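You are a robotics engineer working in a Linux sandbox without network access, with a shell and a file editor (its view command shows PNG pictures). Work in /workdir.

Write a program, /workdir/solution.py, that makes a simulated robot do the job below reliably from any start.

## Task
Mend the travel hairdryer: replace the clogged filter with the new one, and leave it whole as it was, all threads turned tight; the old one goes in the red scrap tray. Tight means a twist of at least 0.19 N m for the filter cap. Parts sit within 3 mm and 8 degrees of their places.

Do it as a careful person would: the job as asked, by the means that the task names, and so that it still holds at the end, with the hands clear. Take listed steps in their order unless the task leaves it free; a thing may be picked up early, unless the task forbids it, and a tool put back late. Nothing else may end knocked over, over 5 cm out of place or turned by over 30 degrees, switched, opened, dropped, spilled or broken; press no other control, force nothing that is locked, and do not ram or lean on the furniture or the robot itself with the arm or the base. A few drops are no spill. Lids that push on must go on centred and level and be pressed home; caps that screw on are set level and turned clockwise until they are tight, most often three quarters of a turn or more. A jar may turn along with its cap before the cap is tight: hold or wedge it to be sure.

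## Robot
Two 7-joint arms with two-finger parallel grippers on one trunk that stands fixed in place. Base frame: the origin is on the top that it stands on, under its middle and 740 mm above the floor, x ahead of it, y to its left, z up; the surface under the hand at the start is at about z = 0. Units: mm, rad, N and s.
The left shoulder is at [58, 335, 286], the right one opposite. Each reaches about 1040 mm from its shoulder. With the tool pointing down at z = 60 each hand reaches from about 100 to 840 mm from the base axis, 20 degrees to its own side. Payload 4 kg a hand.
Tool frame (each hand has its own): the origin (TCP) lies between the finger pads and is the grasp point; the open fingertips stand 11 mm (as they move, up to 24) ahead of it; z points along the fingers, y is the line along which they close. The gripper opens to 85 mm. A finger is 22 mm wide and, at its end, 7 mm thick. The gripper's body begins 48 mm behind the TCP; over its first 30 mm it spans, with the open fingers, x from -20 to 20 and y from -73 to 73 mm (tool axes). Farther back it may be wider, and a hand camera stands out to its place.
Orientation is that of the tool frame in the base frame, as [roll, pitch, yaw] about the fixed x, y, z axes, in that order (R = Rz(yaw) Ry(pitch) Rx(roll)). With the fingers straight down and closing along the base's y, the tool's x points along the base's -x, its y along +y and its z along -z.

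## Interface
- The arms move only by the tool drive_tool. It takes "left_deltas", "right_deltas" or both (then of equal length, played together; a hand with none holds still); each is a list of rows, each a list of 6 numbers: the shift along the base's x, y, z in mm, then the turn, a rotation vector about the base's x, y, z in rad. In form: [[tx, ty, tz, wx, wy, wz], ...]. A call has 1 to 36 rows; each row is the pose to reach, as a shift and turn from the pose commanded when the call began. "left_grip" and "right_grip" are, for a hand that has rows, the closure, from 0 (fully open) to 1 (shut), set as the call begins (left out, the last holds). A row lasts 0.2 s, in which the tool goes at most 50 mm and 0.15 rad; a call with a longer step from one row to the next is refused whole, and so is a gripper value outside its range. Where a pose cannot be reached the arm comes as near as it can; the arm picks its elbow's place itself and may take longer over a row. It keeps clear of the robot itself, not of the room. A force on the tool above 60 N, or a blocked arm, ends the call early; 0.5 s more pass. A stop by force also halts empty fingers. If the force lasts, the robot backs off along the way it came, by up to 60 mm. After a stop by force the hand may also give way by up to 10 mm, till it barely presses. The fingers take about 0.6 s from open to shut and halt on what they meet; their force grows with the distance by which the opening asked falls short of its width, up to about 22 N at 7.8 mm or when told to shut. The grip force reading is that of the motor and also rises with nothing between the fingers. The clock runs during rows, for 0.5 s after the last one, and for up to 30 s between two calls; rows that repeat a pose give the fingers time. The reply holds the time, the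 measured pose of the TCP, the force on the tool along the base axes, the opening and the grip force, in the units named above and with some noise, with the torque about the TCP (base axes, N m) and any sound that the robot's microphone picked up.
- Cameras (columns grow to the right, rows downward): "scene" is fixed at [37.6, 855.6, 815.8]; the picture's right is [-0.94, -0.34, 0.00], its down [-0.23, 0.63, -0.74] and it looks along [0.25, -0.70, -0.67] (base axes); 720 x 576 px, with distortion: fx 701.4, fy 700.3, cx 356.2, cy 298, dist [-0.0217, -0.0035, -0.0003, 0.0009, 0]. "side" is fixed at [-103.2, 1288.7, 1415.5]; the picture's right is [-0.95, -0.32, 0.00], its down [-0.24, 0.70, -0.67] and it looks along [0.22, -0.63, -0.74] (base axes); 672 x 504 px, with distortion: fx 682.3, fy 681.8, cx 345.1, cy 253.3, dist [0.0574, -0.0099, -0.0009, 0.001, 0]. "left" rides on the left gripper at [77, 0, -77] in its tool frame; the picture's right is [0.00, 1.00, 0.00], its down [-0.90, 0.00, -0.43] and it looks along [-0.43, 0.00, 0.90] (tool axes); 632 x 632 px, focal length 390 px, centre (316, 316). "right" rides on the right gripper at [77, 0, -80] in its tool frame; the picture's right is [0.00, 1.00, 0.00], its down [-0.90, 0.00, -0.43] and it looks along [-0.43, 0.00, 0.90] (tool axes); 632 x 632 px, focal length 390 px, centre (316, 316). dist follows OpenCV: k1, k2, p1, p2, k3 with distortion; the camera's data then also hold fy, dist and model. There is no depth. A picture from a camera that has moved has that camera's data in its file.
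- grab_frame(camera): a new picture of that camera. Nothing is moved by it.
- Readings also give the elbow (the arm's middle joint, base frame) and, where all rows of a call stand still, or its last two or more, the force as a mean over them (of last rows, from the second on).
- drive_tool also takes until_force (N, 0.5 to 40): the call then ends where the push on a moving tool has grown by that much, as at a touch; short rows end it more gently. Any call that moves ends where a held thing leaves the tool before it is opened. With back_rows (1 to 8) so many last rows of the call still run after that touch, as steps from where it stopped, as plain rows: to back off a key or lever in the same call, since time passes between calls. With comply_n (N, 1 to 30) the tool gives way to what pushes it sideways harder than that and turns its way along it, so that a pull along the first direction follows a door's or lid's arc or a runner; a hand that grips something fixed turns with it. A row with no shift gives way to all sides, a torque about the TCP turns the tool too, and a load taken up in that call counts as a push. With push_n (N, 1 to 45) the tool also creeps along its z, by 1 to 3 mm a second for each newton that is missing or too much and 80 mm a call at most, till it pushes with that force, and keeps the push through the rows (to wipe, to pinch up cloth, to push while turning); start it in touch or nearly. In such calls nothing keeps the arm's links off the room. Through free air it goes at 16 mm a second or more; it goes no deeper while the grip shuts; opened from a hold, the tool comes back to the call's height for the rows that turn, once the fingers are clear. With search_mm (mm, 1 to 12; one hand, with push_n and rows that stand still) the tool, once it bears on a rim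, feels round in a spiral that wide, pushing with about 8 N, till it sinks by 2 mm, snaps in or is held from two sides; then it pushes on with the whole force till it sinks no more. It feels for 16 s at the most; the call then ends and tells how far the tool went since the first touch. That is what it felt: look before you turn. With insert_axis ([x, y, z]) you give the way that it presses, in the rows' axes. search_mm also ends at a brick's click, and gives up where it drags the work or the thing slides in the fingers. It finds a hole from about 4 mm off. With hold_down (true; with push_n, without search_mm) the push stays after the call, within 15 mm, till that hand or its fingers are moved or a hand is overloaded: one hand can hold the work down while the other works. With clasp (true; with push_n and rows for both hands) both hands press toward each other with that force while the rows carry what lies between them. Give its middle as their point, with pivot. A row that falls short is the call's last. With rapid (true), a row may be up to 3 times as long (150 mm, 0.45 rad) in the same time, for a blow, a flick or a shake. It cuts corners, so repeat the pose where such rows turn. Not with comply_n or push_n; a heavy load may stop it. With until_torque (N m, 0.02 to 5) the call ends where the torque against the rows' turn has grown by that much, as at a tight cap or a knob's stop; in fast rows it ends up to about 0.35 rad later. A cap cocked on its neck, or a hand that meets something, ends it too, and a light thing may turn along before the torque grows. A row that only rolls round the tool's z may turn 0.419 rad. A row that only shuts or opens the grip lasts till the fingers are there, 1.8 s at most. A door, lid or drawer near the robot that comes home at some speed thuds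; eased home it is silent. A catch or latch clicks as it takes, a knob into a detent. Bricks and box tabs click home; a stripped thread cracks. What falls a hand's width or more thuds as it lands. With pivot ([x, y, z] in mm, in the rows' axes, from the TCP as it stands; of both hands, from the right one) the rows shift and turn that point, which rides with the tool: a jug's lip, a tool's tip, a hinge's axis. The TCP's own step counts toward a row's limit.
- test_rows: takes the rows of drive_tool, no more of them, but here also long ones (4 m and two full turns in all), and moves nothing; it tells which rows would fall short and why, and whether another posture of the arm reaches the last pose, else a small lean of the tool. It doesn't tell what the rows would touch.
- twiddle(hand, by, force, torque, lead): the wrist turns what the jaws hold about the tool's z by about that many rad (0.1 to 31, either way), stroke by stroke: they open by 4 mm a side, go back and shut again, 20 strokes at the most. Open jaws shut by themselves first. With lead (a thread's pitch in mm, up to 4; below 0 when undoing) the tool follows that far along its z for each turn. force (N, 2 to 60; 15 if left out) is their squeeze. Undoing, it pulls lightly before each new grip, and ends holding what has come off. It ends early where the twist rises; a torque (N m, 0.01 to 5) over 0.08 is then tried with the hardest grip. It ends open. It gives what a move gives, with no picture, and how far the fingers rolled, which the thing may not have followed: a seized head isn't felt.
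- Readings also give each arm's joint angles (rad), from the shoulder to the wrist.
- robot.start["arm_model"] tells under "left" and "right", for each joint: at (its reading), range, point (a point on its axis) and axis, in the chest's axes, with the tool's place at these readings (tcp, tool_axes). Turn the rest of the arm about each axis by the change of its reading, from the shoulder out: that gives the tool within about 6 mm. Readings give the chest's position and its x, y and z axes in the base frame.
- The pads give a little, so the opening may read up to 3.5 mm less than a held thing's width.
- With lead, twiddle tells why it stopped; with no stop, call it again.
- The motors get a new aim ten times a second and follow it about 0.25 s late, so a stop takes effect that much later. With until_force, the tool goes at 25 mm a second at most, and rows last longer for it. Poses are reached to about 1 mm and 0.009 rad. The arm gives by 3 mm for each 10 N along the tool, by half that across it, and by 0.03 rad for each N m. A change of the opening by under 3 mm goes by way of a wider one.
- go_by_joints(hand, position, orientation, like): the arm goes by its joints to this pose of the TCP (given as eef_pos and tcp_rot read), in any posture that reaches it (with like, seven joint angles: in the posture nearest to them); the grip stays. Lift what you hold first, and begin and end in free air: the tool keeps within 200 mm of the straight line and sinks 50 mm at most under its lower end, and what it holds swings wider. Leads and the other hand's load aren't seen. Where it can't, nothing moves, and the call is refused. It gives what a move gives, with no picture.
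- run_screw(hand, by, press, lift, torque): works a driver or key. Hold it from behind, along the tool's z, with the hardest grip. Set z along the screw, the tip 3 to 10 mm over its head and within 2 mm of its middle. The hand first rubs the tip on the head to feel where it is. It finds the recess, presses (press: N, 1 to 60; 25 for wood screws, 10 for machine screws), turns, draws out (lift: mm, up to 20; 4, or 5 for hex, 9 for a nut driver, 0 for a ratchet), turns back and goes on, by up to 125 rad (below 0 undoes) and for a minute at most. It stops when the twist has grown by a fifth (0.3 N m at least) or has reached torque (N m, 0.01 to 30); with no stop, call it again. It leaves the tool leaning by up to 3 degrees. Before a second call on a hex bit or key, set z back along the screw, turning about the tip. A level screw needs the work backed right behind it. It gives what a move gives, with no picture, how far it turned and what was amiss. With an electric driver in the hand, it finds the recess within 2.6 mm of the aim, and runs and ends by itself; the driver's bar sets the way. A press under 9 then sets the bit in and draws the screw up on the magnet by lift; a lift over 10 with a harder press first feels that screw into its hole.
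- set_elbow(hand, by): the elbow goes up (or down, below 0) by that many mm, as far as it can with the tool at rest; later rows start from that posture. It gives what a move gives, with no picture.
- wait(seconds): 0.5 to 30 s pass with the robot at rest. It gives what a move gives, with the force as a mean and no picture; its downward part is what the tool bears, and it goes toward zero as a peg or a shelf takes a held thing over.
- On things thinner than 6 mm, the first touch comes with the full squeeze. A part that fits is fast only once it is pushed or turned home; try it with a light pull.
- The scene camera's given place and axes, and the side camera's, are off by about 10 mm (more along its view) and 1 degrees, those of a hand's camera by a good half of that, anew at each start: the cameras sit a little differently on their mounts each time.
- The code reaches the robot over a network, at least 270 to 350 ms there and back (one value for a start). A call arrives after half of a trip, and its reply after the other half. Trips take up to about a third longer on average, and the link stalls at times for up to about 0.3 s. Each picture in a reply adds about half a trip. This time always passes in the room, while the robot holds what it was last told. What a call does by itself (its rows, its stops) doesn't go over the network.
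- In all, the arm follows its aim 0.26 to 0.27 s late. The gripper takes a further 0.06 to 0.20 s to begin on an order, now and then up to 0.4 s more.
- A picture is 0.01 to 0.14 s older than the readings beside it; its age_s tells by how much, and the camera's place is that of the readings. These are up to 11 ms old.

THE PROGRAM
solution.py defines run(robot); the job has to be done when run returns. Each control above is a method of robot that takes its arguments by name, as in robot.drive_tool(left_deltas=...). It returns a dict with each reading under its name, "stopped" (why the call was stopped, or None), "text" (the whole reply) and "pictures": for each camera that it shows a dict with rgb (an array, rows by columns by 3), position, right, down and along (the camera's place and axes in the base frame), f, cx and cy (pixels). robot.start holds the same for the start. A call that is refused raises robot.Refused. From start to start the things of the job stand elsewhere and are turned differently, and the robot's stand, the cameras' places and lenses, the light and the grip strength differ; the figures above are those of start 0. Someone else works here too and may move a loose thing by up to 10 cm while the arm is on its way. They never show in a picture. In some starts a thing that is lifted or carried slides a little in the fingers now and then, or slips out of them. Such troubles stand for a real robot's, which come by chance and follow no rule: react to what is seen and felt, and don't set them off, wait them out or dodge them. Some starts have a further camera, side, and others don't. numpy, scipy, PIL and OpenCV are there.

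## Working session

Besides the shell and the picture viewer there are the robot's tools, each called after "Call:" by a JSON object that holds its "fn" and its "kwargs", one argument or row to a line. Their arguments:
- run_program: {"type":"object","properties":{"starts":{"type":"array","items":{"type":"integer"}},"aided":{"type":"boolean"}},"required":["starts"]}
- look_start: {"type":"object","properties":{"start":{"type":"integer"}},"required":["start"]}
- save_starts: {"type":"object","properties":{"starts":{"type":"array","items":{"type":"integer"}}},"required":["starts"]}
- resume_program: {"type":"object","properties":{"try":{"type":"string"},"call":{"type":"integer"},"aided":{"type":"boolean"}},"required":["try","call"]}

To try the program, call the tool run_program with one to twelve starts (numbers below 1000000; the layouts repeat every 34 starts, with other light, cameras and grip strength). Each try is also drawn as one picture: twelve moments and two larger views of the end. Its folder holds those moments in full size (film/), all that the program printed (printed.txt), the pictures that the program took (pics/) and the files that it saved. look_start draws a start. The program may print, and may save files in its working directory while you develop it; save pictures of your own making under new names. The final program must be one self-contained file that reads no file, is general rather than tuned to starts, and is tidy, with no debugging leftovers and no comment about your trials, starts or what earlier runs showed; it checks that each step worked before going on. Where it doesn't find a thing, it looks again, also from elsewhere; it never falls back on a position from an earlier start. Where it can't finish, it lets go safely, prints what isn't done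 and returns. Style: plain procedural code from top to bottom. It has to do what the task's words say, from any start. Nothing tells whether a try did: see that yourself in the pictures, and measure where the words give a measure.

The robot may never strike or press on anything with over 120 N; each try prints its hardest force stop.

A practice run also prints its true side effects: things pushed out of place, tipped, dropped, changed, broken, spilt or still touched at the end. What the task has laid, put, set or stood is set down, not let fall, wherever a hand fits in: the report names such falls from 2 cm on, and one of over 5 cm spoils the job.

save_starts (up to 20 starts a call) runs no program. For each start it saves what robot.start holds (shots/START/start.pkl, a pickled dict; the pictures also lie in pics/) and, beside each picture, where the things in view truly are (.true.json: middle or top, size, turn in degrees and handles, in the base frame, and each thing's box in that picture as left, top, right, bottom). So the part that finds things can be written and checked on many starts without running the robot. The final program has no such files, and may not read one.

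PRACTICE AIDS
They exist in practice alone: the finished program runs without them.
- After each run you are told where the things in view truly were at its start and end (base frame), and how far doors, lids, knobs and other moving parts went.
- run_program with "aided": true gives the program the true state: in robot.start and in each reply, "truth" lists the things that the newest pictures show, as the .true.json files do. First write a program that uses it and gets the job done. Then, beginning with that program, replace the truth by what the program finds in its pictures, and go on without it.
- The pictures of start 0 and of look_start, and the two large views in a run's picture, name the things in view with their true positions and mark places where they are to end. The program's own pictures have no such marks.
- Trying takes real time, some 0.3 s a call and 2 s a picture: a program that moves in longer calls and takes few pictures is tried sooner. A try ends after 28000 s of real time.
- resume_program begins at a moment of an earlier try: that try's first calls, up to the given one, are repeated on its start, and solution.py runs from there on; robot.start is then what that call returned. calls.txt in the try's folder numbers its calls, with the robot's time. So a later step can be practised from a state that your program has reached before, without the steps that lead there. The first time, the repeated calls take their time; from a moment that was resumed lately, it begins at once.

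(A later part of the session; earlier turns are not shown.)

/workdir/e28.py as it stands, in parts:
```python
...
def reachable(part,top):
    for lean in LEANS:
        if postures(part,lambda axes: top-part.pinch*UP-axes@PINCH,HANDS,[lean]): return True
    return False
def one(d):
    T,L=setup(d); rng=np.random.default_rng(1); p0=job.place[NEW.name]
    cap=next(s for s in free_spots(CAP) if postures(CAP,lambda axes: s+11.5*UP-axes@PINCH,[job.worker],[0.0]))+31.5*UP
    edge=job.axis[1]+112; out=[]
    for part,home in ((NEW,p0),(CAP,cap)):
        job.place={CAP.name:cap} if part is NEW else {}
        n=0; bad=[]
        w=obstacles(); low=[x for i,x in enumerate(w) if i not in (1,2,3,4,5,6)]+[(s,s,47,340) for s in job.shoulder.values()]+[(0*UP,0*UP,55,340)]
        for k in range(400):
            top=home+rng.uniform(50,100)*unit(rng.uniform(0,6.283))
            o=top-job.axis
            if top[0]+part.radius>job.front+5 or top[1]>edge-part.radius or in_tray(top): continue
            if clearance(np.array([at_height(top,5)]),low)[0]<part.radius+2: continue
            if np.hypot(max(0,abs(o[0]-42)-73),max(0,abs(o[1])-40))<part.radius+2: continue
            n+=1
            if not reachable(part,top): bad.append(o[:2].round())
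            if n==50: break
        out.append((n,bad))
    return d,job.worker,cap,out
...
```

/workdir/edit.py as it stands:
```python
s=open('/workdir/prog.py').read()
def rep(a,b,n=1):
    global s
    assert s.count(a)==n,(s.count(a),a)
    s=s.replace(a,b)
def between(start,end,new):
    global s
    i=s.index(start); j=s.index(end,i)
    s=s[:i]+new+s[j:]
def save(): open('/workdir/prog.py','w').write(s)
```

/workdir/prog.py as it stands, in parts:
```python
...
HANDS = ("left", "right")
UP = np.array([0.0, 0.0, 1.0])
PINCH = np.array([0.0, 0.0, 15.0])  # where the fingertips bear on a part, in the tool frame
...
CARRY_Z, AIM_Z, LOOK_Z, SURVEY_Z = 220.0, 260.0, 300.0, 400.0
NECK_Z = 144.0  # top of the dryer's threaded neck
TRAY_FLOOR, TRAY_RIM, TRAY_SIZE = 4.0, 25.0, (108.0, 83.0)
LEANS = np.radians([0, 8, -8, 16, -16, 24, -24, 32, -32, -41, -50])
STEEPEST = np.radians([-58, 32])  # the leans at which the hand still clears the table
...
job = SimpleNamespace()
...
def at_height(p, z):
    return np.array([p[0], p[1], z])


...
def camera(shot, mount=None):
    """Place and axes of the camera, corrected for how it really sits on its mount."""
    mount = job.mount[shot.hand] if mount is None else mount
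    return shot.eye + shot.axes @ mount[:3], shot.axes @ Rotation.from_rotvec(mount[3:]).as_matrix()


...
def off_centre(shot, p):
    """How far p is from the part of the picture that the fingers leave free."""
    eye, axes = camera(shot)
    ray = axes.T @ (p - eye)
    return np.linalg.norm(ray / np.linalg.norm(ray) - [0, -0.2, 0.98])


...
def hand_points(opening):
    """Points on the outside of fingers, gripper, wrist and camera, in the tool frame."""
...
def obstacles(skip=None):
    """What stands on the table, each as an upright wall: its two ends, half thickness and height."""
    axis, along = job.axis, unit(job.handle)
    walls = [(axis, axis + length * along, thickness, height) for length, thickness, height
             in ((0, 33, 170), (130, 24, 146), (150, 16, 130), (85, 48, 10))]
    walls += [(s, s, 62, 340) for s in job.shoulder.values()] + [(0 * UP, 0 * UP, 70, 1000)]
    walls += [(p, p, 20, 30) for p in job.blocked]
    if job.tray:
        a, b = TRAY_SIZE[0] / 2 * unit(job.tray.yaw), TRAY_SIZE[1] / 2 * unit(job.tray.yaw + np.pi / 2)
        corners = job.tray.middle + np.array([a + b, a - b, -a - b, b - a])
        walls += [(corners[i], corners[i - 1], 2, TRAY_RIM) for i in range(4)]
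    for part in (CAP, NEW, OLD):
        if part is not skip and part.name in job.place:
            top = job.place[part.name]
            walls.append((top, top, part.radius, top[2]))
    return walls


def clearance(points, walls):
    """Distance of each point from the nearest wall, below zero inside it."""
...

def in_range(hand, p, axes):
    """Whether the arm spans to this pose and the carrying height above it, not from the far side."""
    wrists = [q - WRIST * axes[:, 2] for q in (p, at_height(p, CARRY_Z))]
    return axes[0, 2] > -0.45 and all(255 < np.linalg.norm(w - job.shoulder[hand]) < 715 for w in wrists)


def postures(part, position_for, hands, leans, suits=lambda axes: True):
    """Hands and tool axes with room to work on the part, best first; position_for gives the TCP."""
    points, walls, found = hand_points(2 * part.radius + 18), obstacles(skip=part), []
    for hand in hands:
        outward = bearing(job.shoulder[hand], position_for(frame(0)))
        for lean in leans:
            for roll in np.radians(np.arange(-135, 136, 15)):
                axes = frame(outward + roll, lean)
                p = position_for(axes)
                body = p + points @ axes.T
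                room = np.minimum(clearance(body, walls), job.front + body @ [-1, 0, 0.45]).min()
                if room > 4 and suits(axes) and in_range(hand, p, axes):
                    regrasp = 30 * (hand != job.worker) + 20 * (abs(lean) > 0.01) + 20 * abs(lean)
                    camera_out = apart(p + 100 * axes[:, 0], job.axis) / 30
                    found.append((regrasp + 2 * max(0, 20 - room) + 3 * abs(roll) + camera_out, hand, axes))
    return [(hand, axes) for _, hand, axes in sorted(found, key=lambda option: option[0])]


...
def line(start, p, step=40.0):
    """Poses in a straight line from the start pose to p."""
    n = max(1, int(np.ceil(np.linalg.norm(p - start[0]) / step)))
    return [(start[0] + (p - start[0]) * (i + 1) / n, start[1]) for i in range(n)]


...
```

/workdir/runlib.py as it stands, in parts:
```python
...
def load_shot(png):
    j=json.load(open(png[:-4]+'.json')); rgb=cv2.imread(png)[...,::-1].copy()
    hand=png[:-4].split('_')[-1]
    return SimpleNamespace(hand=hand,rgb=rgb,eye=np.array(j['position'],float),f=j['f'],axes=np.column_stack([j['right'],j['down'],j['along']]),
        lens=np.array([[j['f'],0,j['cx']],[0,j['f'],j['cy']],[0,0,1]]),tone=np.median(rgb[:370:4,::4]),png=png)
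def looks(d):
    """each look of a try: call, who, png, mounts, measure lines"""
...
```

View /workdir/my/t.png

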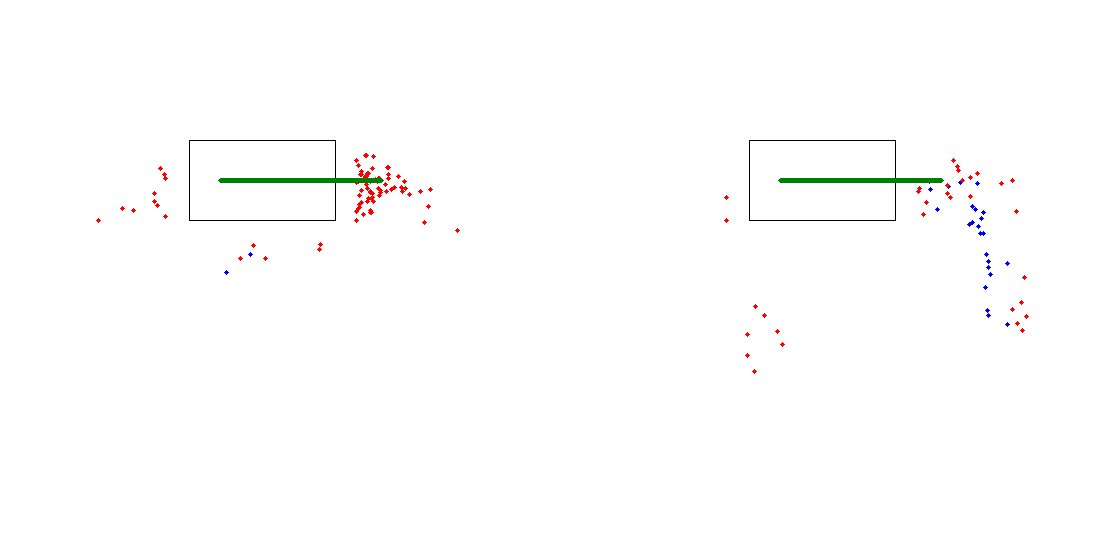

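```bash
cd /workdir && python - <<'EOF'
import cv2,numpy as np,glob
import prog as P, runlib as R
from prog import *
best=[]
for d in sorted(glob.glob('runs/02[23]_*')):
    s=int(d.split('start')[1])%34
    ax=np.array([153,553,0.]) if s in (3,5,6,15,17,19,23,26,30) else np.array([253 if s in (2,20,27) else 203,303,0.])
    for l in R.looks(d)[10:]:
        sh=R.load_shot(l.png); job.mount=l.mount
        q=ax+[130,0,90]; e,a=camera(sh); v=q-e
        if off_centre(sh,q)<0.5: best.append((abs(v[1])/np.linalg.norm(v),d,l,ax))
best.sort(key=lambda b:-b[0]); t=[]
for k,d,l,ax in best[:6]:
    sh=R.load_shot(l.png); job.mount=l.mount; e,a=camera(sh); res=0.4
    corner=ax+[-40,0,190]
    warp=sh.lens@a.T@np.column_stack([[res,0,0],[0,0,-res],corner-e])
    f=cv2.warpPerspective(sh.rgb,warp,(560,500),flags=cv2.INTER_CUBIC|cv2.WARP_INVERSE_MAP)[...,::-1]
    f=np.uint8(np.clip(f*(140/sh.tone),0,255)).copy()
    for z in range(0,181,20): cv2.line(f,(0,int((190-z)/res)),(560,int((190-z)/res)),(0,255,255),1); cv2.putText(f,str(z),(0,int((190-z)/res)),0,0.5,(0,0,255),1)
    cv2.putText(f,'%.2f'%k,(480,20),0,0.6,(0,0,255),2); t.append(f)
cv2.imwrite('my/t.png',np.vstack([np.hstack(t[:3]),np.hstack(t[3:])]))
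EOF
```

```text
(no output)
```

View /workdir/my/t.png

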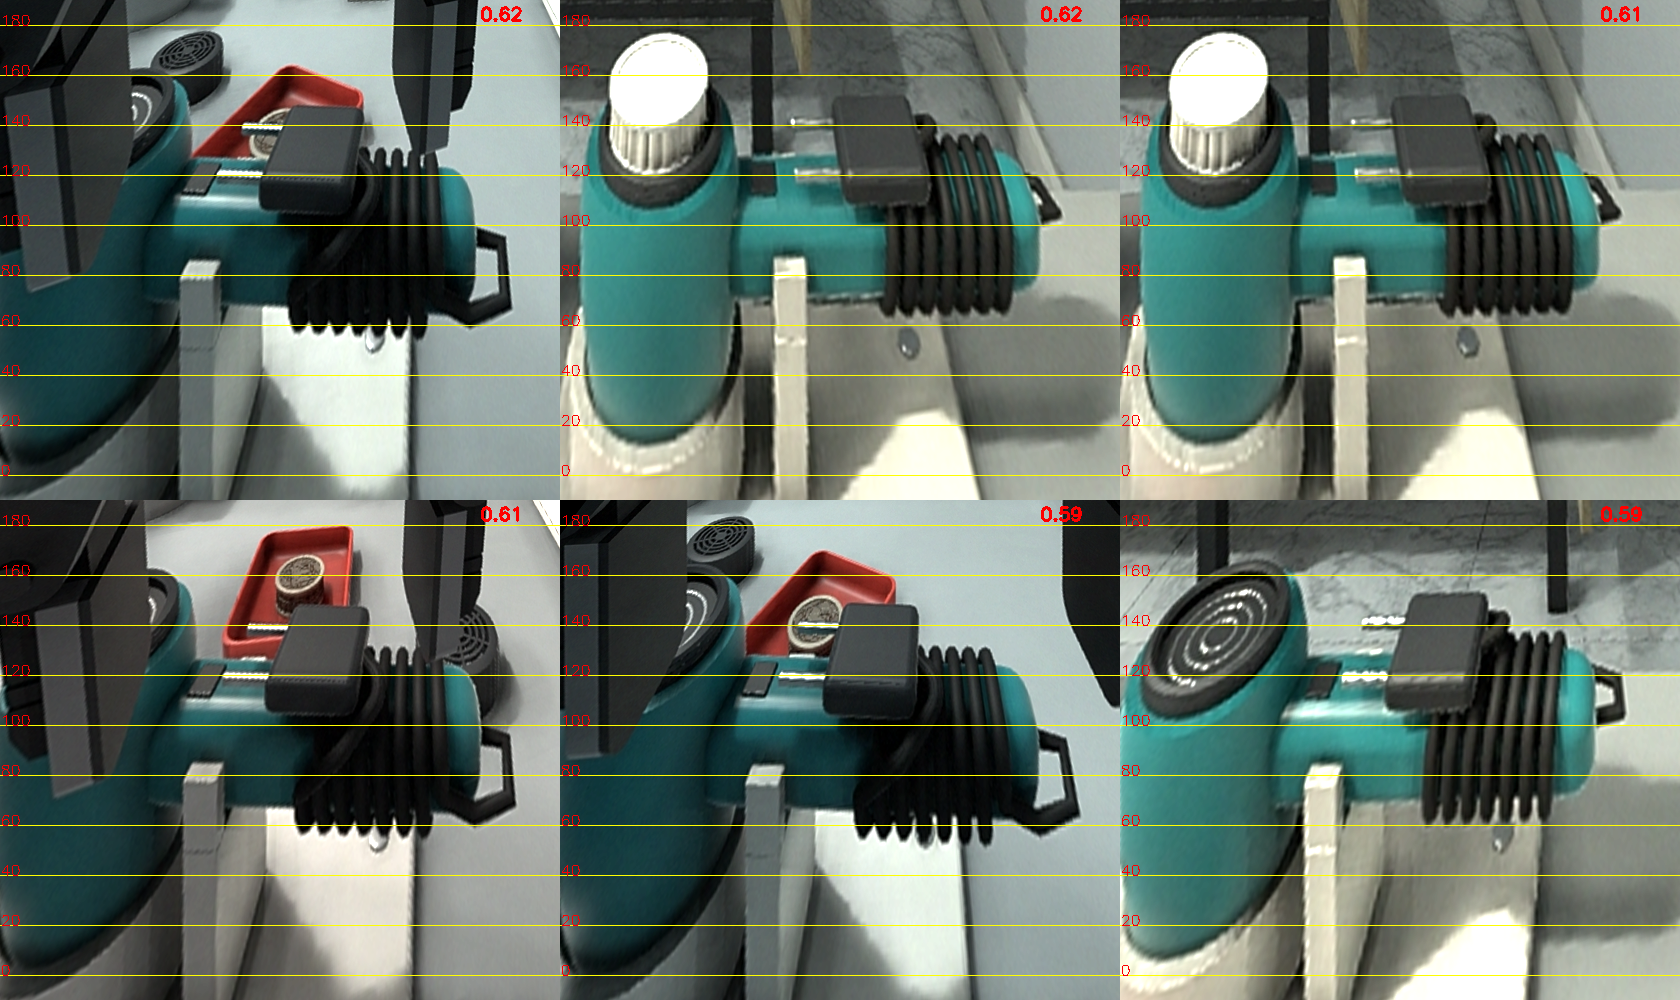

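```bash
cd /workdir && python - <<'EOF'
from edit import *
rep('((0, 33, 170), (130, 24, 146), (150, 16, 130), (85, 48, 10))','((145, 24, 125), (85, 24, 140), (0, 33, 170), (85, 48, 10))')
rep('''def in_range(hand, p, axes):''','''def room_at(body, walls):
    """Least distance of these points of the hand from the walls and the slope ahead."""
    return np.minimum(clearance(body, walls), job.front + body @ [-1, 0, 0.45]).min()


def fits_under_handle(part, p, axes):
    """Whether the hand has room at p, given that it need not come straight down on it."""
    body = p + hand_points(2 * part.radius + 18) @ axes.T
    handle, *others = obstacles(skip=part)
    return min(room_at(body, others), room_at(body[body[:, 2] > HANDLE_Z], [handle])) > 4


def in_range(hand, p, axes):''')
rep('''                body = p + points @ axes.T
                room = np.minimum(clearance(body, walls), job.front + body @ [-1, 0, 0.45]).min()
''','''                room = room_at(p + points @ axes.T, walls)
''')
rep('''TRAY_FLOOR, TRAY_RIM''','''HANDLE_Z = 62.0  # what stays lower than this passes under its handle
TRAY_FLOOR, TRAY_RIM''') if False else None
rep('''NECK_Z = 144.0  # top of the dryer's threaded neck
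''','''NECK_Z = 144.0  # top of the dryer's threaded neck
HANDLE_Z = 62.0  # what stays lower than this passes under the dryer's handle
''')
save()
EOF
python - <<'EOF'
import re
s=open('/workdir/e28.py').read()
s=s.replace('''    return False
def one''','''    pf=lambda axes: top-part.pinch*UP-axes@PINCH
    return bool(postures(part,lambda axes: pf(axes)-70*at_height(axes[:,2],0),HANDS,np.radians([-41,-50,-58]),lambda axes: fits_under_handle(part,pf(axes),axes)))
def one''').replace('if i not in (1,2,3,4,5,6)','if i not in (0,1,3,4,5,6)')
open('/workdir/e28.py','w').write(s)
EOF
python e28.py | tail -1
```

```text
[np.float64(0.0625), np.float64(0.015)]
```

View /workdir/my/t.png

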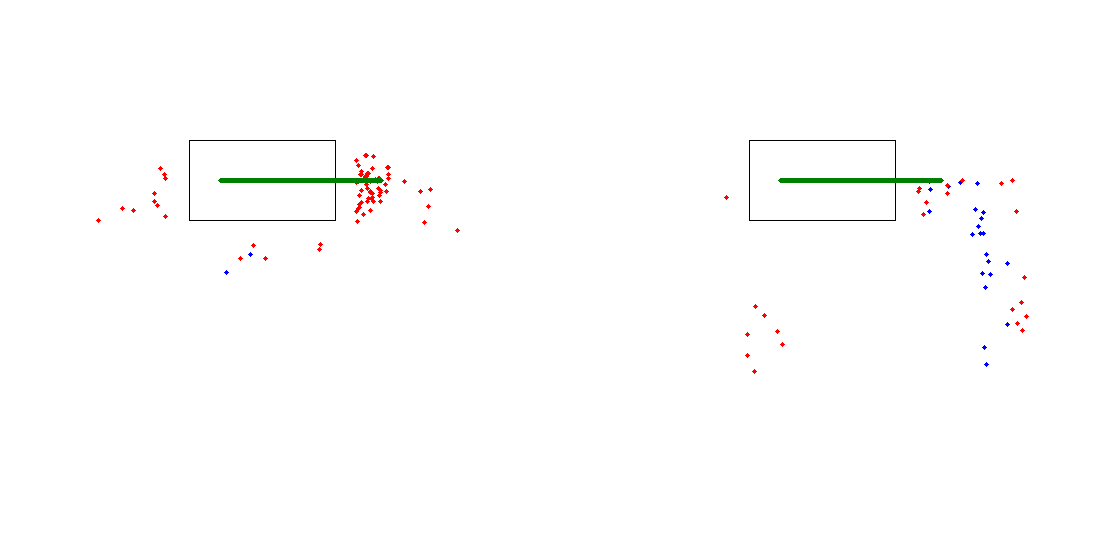

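```bash
cd /workdir && wc -l prog.py && sed -n 1,330p prog.py
```

```text
1111 prog.py
"""Replace the clogged filter of the travel hairdryer and screw its cap back on tight.

The hand cameras find the round parts by their concentric edges and are calibrated on the
cap.  Each step looks before it acts, checks its result and is tried again after a setback.
Lengths are in mm and angles in rad, in the base frame.
"""
from types import SimpleNamespace

import cv2
import numpy as np
from scipy.ndimage import map_coordinates
from scipy.optimize import least_squares, minimize
from scipy.spatial.transform import Rotation

HANDS = ("left", "right")
UP = np.array([0.0, 0.0, 1.0])
PINCH = np.array([0.0, 0.0, 15.0])  # where the fingertips bear on a part, in the tool frame
WRIST = 309.5  # from the TCP back to the wrist
CARRY_Z, AIM_Z, LOOK_Z, SURVEY_Z = 220.0, 260.0, 300.0, 400.0
NECK_Z = 144.0  # top of the dryer's threaded neck
HANDLE_Z = 62.0  # what stays lower than this passes under the dryer's handle
TRAY_FLOOR, TRAY_RIM, TRAY_SIZE = 4.0, 25.0, (108.0, 83.0)
LEANS = np.radians([0, 8, -8, 16, -16, 24, -24, 32, -32, -41, -50])
STEEPEST = np.radians([-58, 32])  # the leans at which the hand still clears the table
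MOUNT_SPREAD = np.array([4.0, 4.0, 4.0, 0.01, 0.01, 0.01])
TIGHT = 0.35  # N m

# seat: height of the underside in the dryer; pinch: depth of the grasp under the top face;
# rings: radii of the edges on the top face; chance: the ring score that other things reach;
# faintest: the part's own score in poor light; tone: brightness of the face against the table;
# contrast: its brightness against the part's own rim.
CAP = SimpleNamespace(name="cap", radius=28.5, height=31.5, seat=135.0, pinch=20.0,
                      rings=(4.9, 8.35, 10.0, 12.85, 14.5, 17.35, 19.05, 21.7),
                      chance=0.4, faintest=0.45, tone=(0.0, 0.85), contrast=(0.6, 9.0))
NEW = SimpleNamespace(name="new filter", radius=19.0, height=22.0, seat=138.0, pinch=7.5,
                      rings=(16.3, 19.1),
                      chance=0.9, faintest=0.75, tone=(0.6, 9.0), contrast=(0.66, 9.0))
OLD = SimpleNamespace(name="clogged filter", radius=19.0, height=22.0, seat=138.0, pinch=7.5,
                      rings=(16.3, 19.1),
                      chance=0.9, faintest=0.75, tone=(0.2, 1.5), contrast=(0.0, 0.8))
WELL = SimpleNamespace(name="empty well", radius=19.0, height=0.0, seat=137.2,
                       rings=(5.0, 6.2, 10.0, 11.2, 15.0, 16.2),
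                       chance=0.9, faintest=0.75, tone=(0.0, 1.5), contrast=(0.0, 99.0))
# What shows of a part that stands on its head: the cap's grille from within, the filter's wider
# rim; lead is the least ratio of its ring score to that of the top face.
UNDERSIDE = {CAP.name: SimpleNamespace(**{**vars(CAP), "height": 2.0, "lead": 0.88}),
             NEW.name: SimpleNamespace(**{**vars(NEW), "rings": (15.1, 19.1), "lead": 1.15})}

job = SimpleNamespace()


class Setback(Exception):
    """Something is not as it should be; the step starts over."""


# ---------------------------------------------------------------- geometry

def unit(angle):
    return np.array([np.cos(angle), np.sin(angle), 0.0])


def wrap(angle):
    return (angle + np.pi) % (2 * np.pi) - np.pi


def apart(a, b):
    """Horizontal distance between two points."""
    return float(np.hypot(a[0] - b[0], a[1] - b[1]))


def bearing(origin, p):
    return np.arctan2(p[1] - origin[1], p[0] - origin[0])


def at_height(p, z):
    return np.array([p[0], p[1], z])


def frame(yaw, lean=0.0):
    """Tool axes with the fingers down, the camera toward yaw and the hand leaning that way."""
    return Rotation.from_euler("xyz", [np.pi, lean, yaw]).as_matrix()


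def yaw_and_lean(axes):
    return np.arctan2(axes[1, 1], axes[0, 1]) + np.pi / 2, np.arcsin(-axes[2, 0])


# ---------------------------------------------------------------- pictures

def look(hand):
    pic = job.robot.grab_frame(camera=hand)["pictures"][hand]
    return SimpleNamespace(
        hand=hand, rgb=pic["rgb"], eye=np.array(pic["position"], float), f=pic["f"],
        axes=np.column_stack([pic["right"], pic["down"], pic["along"]]),
        lens=np.array([[pic["f"], 0, pic["cx"]], [0, pic["f"], pic["cy"]], [0, 0, 1]]),
        tone=np.median(pic["rgb"][:370:4, ::4]))


def camera(shot, mount=None):
    """Place and axes of the camera, corrected for how it really sits on its mount."""
    mount = job.mount[shot.hand] if mount is None else mount
    return shot.eye + shot.axes @ mount[:3], shot.axes @ Rotation.from_rotvec(mount[3:]).as_matrix()


def flatten(shot, middle, half, res):
    """The picture as a map of the level plane through middle: columns along x, rows along y."""
    eye, axes = camera(shot)
    n = int(half / res)
    corner = middle - [n * res, n * res, 0]
    warp = shot.lens @ axes.T @ np.column_stack([[res, 0, 0], [0, res, 0], corner - eye])
    flags = cv2.INTER_CUBIC | cv2.WARP_INVERSE_MAP
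    return np.float32(cv2.warpPerspective(shot.rgb, warp, (2 * n + 1, 2 * n + 1), flags=flags))


def footprint(shot, z):
    """Middle, half width and resolution of what the picture shows of the plane at z."""
    eye, axes = camera(shot)
    ray = axes @ [0, -0.15, 1]
    res = (eye[2] - z) / shot.f
    return eye + ray * (z - eye[2]) / ray[2], 420 * res, res


def off_centre(shot, p):
    """How far p is from the part of the picture that the fingers leave free."""
    eye, axes = camera(shot)
    ray = axes.T @ (p - eye)
    return np.linalg.norm(ray / np.linalg.norm(ray) - [0, -0.2, 0.98])


def edge_field(flat):
    """Edges as complex numbers of twice their direction, evened out for local contrast."""
    smooth = cv2.GaussianBlur(np.sqrt(flat * 255), (0, 0), 1.0)
    slope = (cv2.Sobel(smooth, -1, 1, 0) + 1j * cv2.Sobel(smooth, -1, 0, 1)) / 8
    power = cv2.GaussianBlur((abs(slope) ** 2).mean(2), (0, 0), 4)
    return (slope ** 2).mean(2) / (power + 2.25)


def blur(field, sigma):
    return cv2.GaussianBlur(field.real, (0, 0), sigma) + 1j * cv2.GaussianBlur(field.imag, (0, 0), sigma)


def pixel_offsets(n):
    return np.arange(-n, n + 1) + 1j * np.arange(-n, n + 1)[:, None]


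def ring_map(field, radii):
    """For each pixel, how well the edges around it follow circles of these radii."""
    offsets = pixel_offsets(int(max(radii)) + 4)
    weight = sum(np.exp(-0.5 * (abs(offsets) - r) ** 2) for r in radii)
    kernel = weight / weight.sum() * np.exp(2j * np.angle(offsets))
    return sum(cv2.filter2D(np.float32(f), -1, k, borderType=cv2.BORDER_CONSTANT)
               for f, k in ((field.real, kernel.real), (field.imag, kernel.imag)))


def measure(shot, part, guess, reach, rise):
    """Fit the part's top face within reach of guess, and within rise of its height.

    In the result, level is the face's middle if it is at the guessed height, and top is
    that middle with the height taken from the apparent size.
    """
    eye, axes = camera(shot)
    ray = guess - eye
    res = 0.9 * np.linalg.norm(ray) / shot.f
    flat = flatten(shot, guess, reach + 1.3 * part.radius + 6 * res, res)
    field, radii = edge_field(flat), np.array(part.rings) / res
    n, k = len(flat) // 2, int(reach / res) + 1
    starts = []
    spread = rise / -ray[2]
    for scale in np.linspace(1 - spread, 1 + spread, 2 * int(np.ceil(spread * radii[-1])) + 1):
        scores = ring_map(field, radii * scale)[n - k:n + k + 1, n - k:n + k + 1]
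        row, col = np.unravel_index(scores.argmax(), scores.shape)
        starts.append((scores.max(), [col - k, row - k, scale * radii[-1], scale * radii[-1]]))
    start = np.array(max(starts)[1])

    circles = np.concatenate([r / part.rings[-1] * np.exp(1j * np.arange(0, 2 * np.pi, 0.8 / r))
                              for r in part.rings])
    heading = np.exp(1j * bearing(eye, guess))
    normals = np.conj(circles * heading / abs(circles)) ** 2
    smooth = blur(field, 0.7)

    def misfit(v):
        z = complex(n + v[0], n + v[1]) + heading * (v[2] * circles.real + 1j * v[3] * circles.imag)
        return -(map_coordinates(smooth, [z.imag, z.real], order=1) * normals).real.mean()

    play = np.array([2.5, 2.5, 0.15 * start[2], 0.08 * start[3]])
    options = dict(initial_simplex=np.vstack([start, start + 0.7 * np.eye(4)]), xatol=0.02, fatol=1e-3)
    fit = minimize(misfit, start, method="Nelder-Mead", options=options,
                   bounds=list(zip(start - play, start + play)))
    x, y, along, across = fit.x
    level = guess + [x * res, y * res, 0]
    top = eye + (level - eye) * radii[-1] / across
    offsets = (pixel_offsets(n) - complex(x, y)) * part.rings[-1] / across
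    r = abs(offsets)
    wires = (field * np.exp(-2j * np.angle(offsets))).real[(r > 4) & (r < 12)].mean()
    face, rim = np.median(flat[r < 14]), np.median(flat[abs(r - 17.7) < 0.5 + res / 2])
    oval = abs(along / across - 1)
    return SimpleNamespace(
        shot=shot, level=level, top=top, in_camera=axes.T @ (top - eye), score=-fit.fun, oval=oval, wires=wires,
        tilt=oval / max(apart(level, eye) / -ray[2], 0.3), tone=face / shot.tone, contrast=face / (rim + 1))


def shows(seen, part):
    """Whether the part is where it is expected, be it in shadow or partly hidden."""
    return seen.score > part.faintest and seen.oval < 0.15 and (part is WELL or seen.wires < 0.65)


def resembles(seen, part):
    """Whether something found anywhere looks like this part and no other."""
    return (shows(seen, part) and seen.score > part.chance + 0.05
            and part.tone[0] <= seen.tone < part.tone[1]
            and part.contrast[0] <= seen.contrast < part.contrast[1])


def accounted_for(p):
    """Whether something else is known to be at this place, or a close look found nothing there."""
    cluttered = (job.first_places and min(apart(p, q) for q in job.first_places) > 130
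                 and bare_table(job.survey, at_height(p, 0.0), 20, 2.0)[10, 10] < 8)
    return cluttered or any(apart(p, q) < 20 for q in [*job.place.values(), *job.vacant])


def candidates(shot, part, z):
    """The places in one picture where the part may have its top face at height z."""
    middle, half, res = footprint(shot, z)
    scores = ring_map(edge_field(flatten(shot, middle, half, res)), np.array(part.rings) / res)
    n, found = len(scores) // 2, []
    for _ in range(5):
        row, col = np.unravel_index(scores.argmax(), scores.shape)
        cv2.circle(scores, (int(col), int(row)), int(part.radius / res), 0, -1)
        seen = measure(shot, part, middle + [(col - n) * res, (row - n) * res, 0], reach=3, rise=15)
        if resembles(seen, part) and not accounted_for(seen.level):
            found.append(seen)
    return found


def find_round(shots, part, z):
    """The sightings of the part on which the pictures agree best; empty if there is doubt."""
    views = [candidates(shot, part, z) for shot in shots]
    best, evidence = [], 0.45
    for first in sum(views, []):
        near = ([s for s in view if apart(s.level, first.level) < 28] for view in views)
        group = [max(n, key=lambda s: s.score) for n in near if n]
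        total = sum(s.score - part.chance for s in group)
        if total > evidence:
            best, evidence = group, total
    return best


def is_red(flat):
    return flat[..., 0] > 1.5 * flat[..., 1:].max(2) + 5


def find_tray(shots, tolerance):
    """Middle and yaw of the red outline nearest to the tray in size, or None."""
    best = None
    for shot in shots:
        middle, half, res = footprint(shot, 0.0)
        flats = [flatten(shot, at_height(middle, z), half, res) for z in (0.0, TRAY_RIM)]
        red = is_red(flats[0]) & is_red(flats[1])
        for outline in cv2.findContours(np.uint8(red), cv2.RETR_EXTERNAL, cv2.CHAIN_APPROX_SIMPLE)[0]:
            centre, size, turn = cv2.minAreaRect(outline)
            misfit = abs(np.sort(size)[::-1] * res - TRAY_SIZE).sum()
            if misfit < tolerance:
                tolerance = misfit
                best = SimpleNamespace(
                    middle=at_height(middle[:2] + (np.array(centre) - len(red) // 2) * res, TRAY_FLOOR),
                    yaw=np.radians(turn + 90 * (size[1] > size[0])))
    return best


def handle_yaw(shots):
    """Direction from the dryer's axis in which all pictures show its teal and black handle."""
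    votes = 1.0
    for shot in shots:
        flat = flatten(shot, at_height(job.axis, 130.0), 150, 2.0)
        dark = np.float32((flat[..., 0] < 0.5 * shot.tone) & (flat.max(2) > 0))
        rays = cv2.warpPolar(dark, (75, 180), (75, 75), 75, cv2.INTER_LINEAR)[:, 20:70].mean(1)
        votes = votes * (0.2 + np.mean([np.roll(rays, k) for k in range(-5, 6)], axis=0))
    return np.radians(2.0 * np.argmax(votes))


def bare_table(shots, middle, half, res):
    """Map of the radius of plain table or tray that at least one picture shows around each point."""
    bare = 0.0
    for shot in shots:
        flat = cv2.GaussianBlur(flatten(shot, middle, half, res), (0, 0), 1.0)
        smooth = cv2.morphologyEx(flat, cv2.MORPH_GRADIENT, np.ones((3, 3))).max(2) < 0.12 * shot.tone
        plain = (smooth & (flat.min(2) > 0.45 * shot.tone) & (flat.max(2) < 1.5 * shot.tone)) | is_red(flat)
        bare = np.maximum(bare, cv2.distanceTransform(np.uint8(plain), cv2.DIST_L2, 3))
    return res * np.minimum(bare, 100)


def bare_map(half, step):
    """Points on the table around the dryer, and the radius of bare table at each at the start."""
    bare = bare_table(job.survey, at_height(job.axis, 0.0), half, 2.0)[::step // 2, ::step // 2]
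    x, y = np.meshgrid(*[c + np.arange(-half, half + 1, step) for c in job.axis[:2]])
    return np.dstack([x, y, np.zeros_like(x)]), bare


def front_edge():
    """How far ahead the open table reaches beside the dryer; from there a leaflet slopes up."""
    points, bare = bare_map(400, 2)
    ends = np.where(bare > 31, points[..., 0] + 31, 0).max(1)
    inward = (job.axis[1] - points[:, 0, 1]) * np.sign(job.axis[1])
    known = max(end[0] + wall[2] for wall in obstacles() for end in wall[:2])
    return max(np.percentile(ends[(inward > 0) & (inward < 250)], 75) - 5, known)


def outline_scores(shot, field, part, middles, yaw):
    """For middles close together: how well the edges follow the part lying with its axis along yaw."""
    eye, axes = camera(shot)

    def pixels(points):
        rays = (points - eye) @ axes @ shot.lens.T
        return np.float32(rays[:, :2] / rays[:, 2:])

    turns = np.arange(0, 2 * np.pi, np.pi / 12)[:, None]
    rim = middles.mean(0) + part.radius * (np.cos(turns) * unit(yaw + np.pi / 2) + np.sin(turns) * UP)
    rims = np.vstack([rim + end * part.height * unit(yaw) for end in (-0.5, 0.5)])
    corners = cv2.convexHull(pixels(rims))[:, 0] @ [1, 1j]
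    sides, shifts = np.roll(corners, -1) - corners, pixels(middles) @ [1, 1j]
    z = corners + sides * np.linspace(0.1, 0.9, 5)[:, None] + (shifts - shifts.mean())[:, None, None]
    edges = map_coordinates(field, [z.imag, z.real], order=1).mean(1)
    return -(edges @ (np.conj(sides) ** 2 / abs(sides))).real / abs(sides).sum()


def new_things(shots, part):
    """Places that were bare at the start and are covered in all of these pictures, likeliest first."""
    half, res = 450, 2.0
    middle = at_height(job.axis, part.radius)
    in_view = sum(flatten(shot, middle, half, res).max(2) > 0 for shot in shots) >= 2
```

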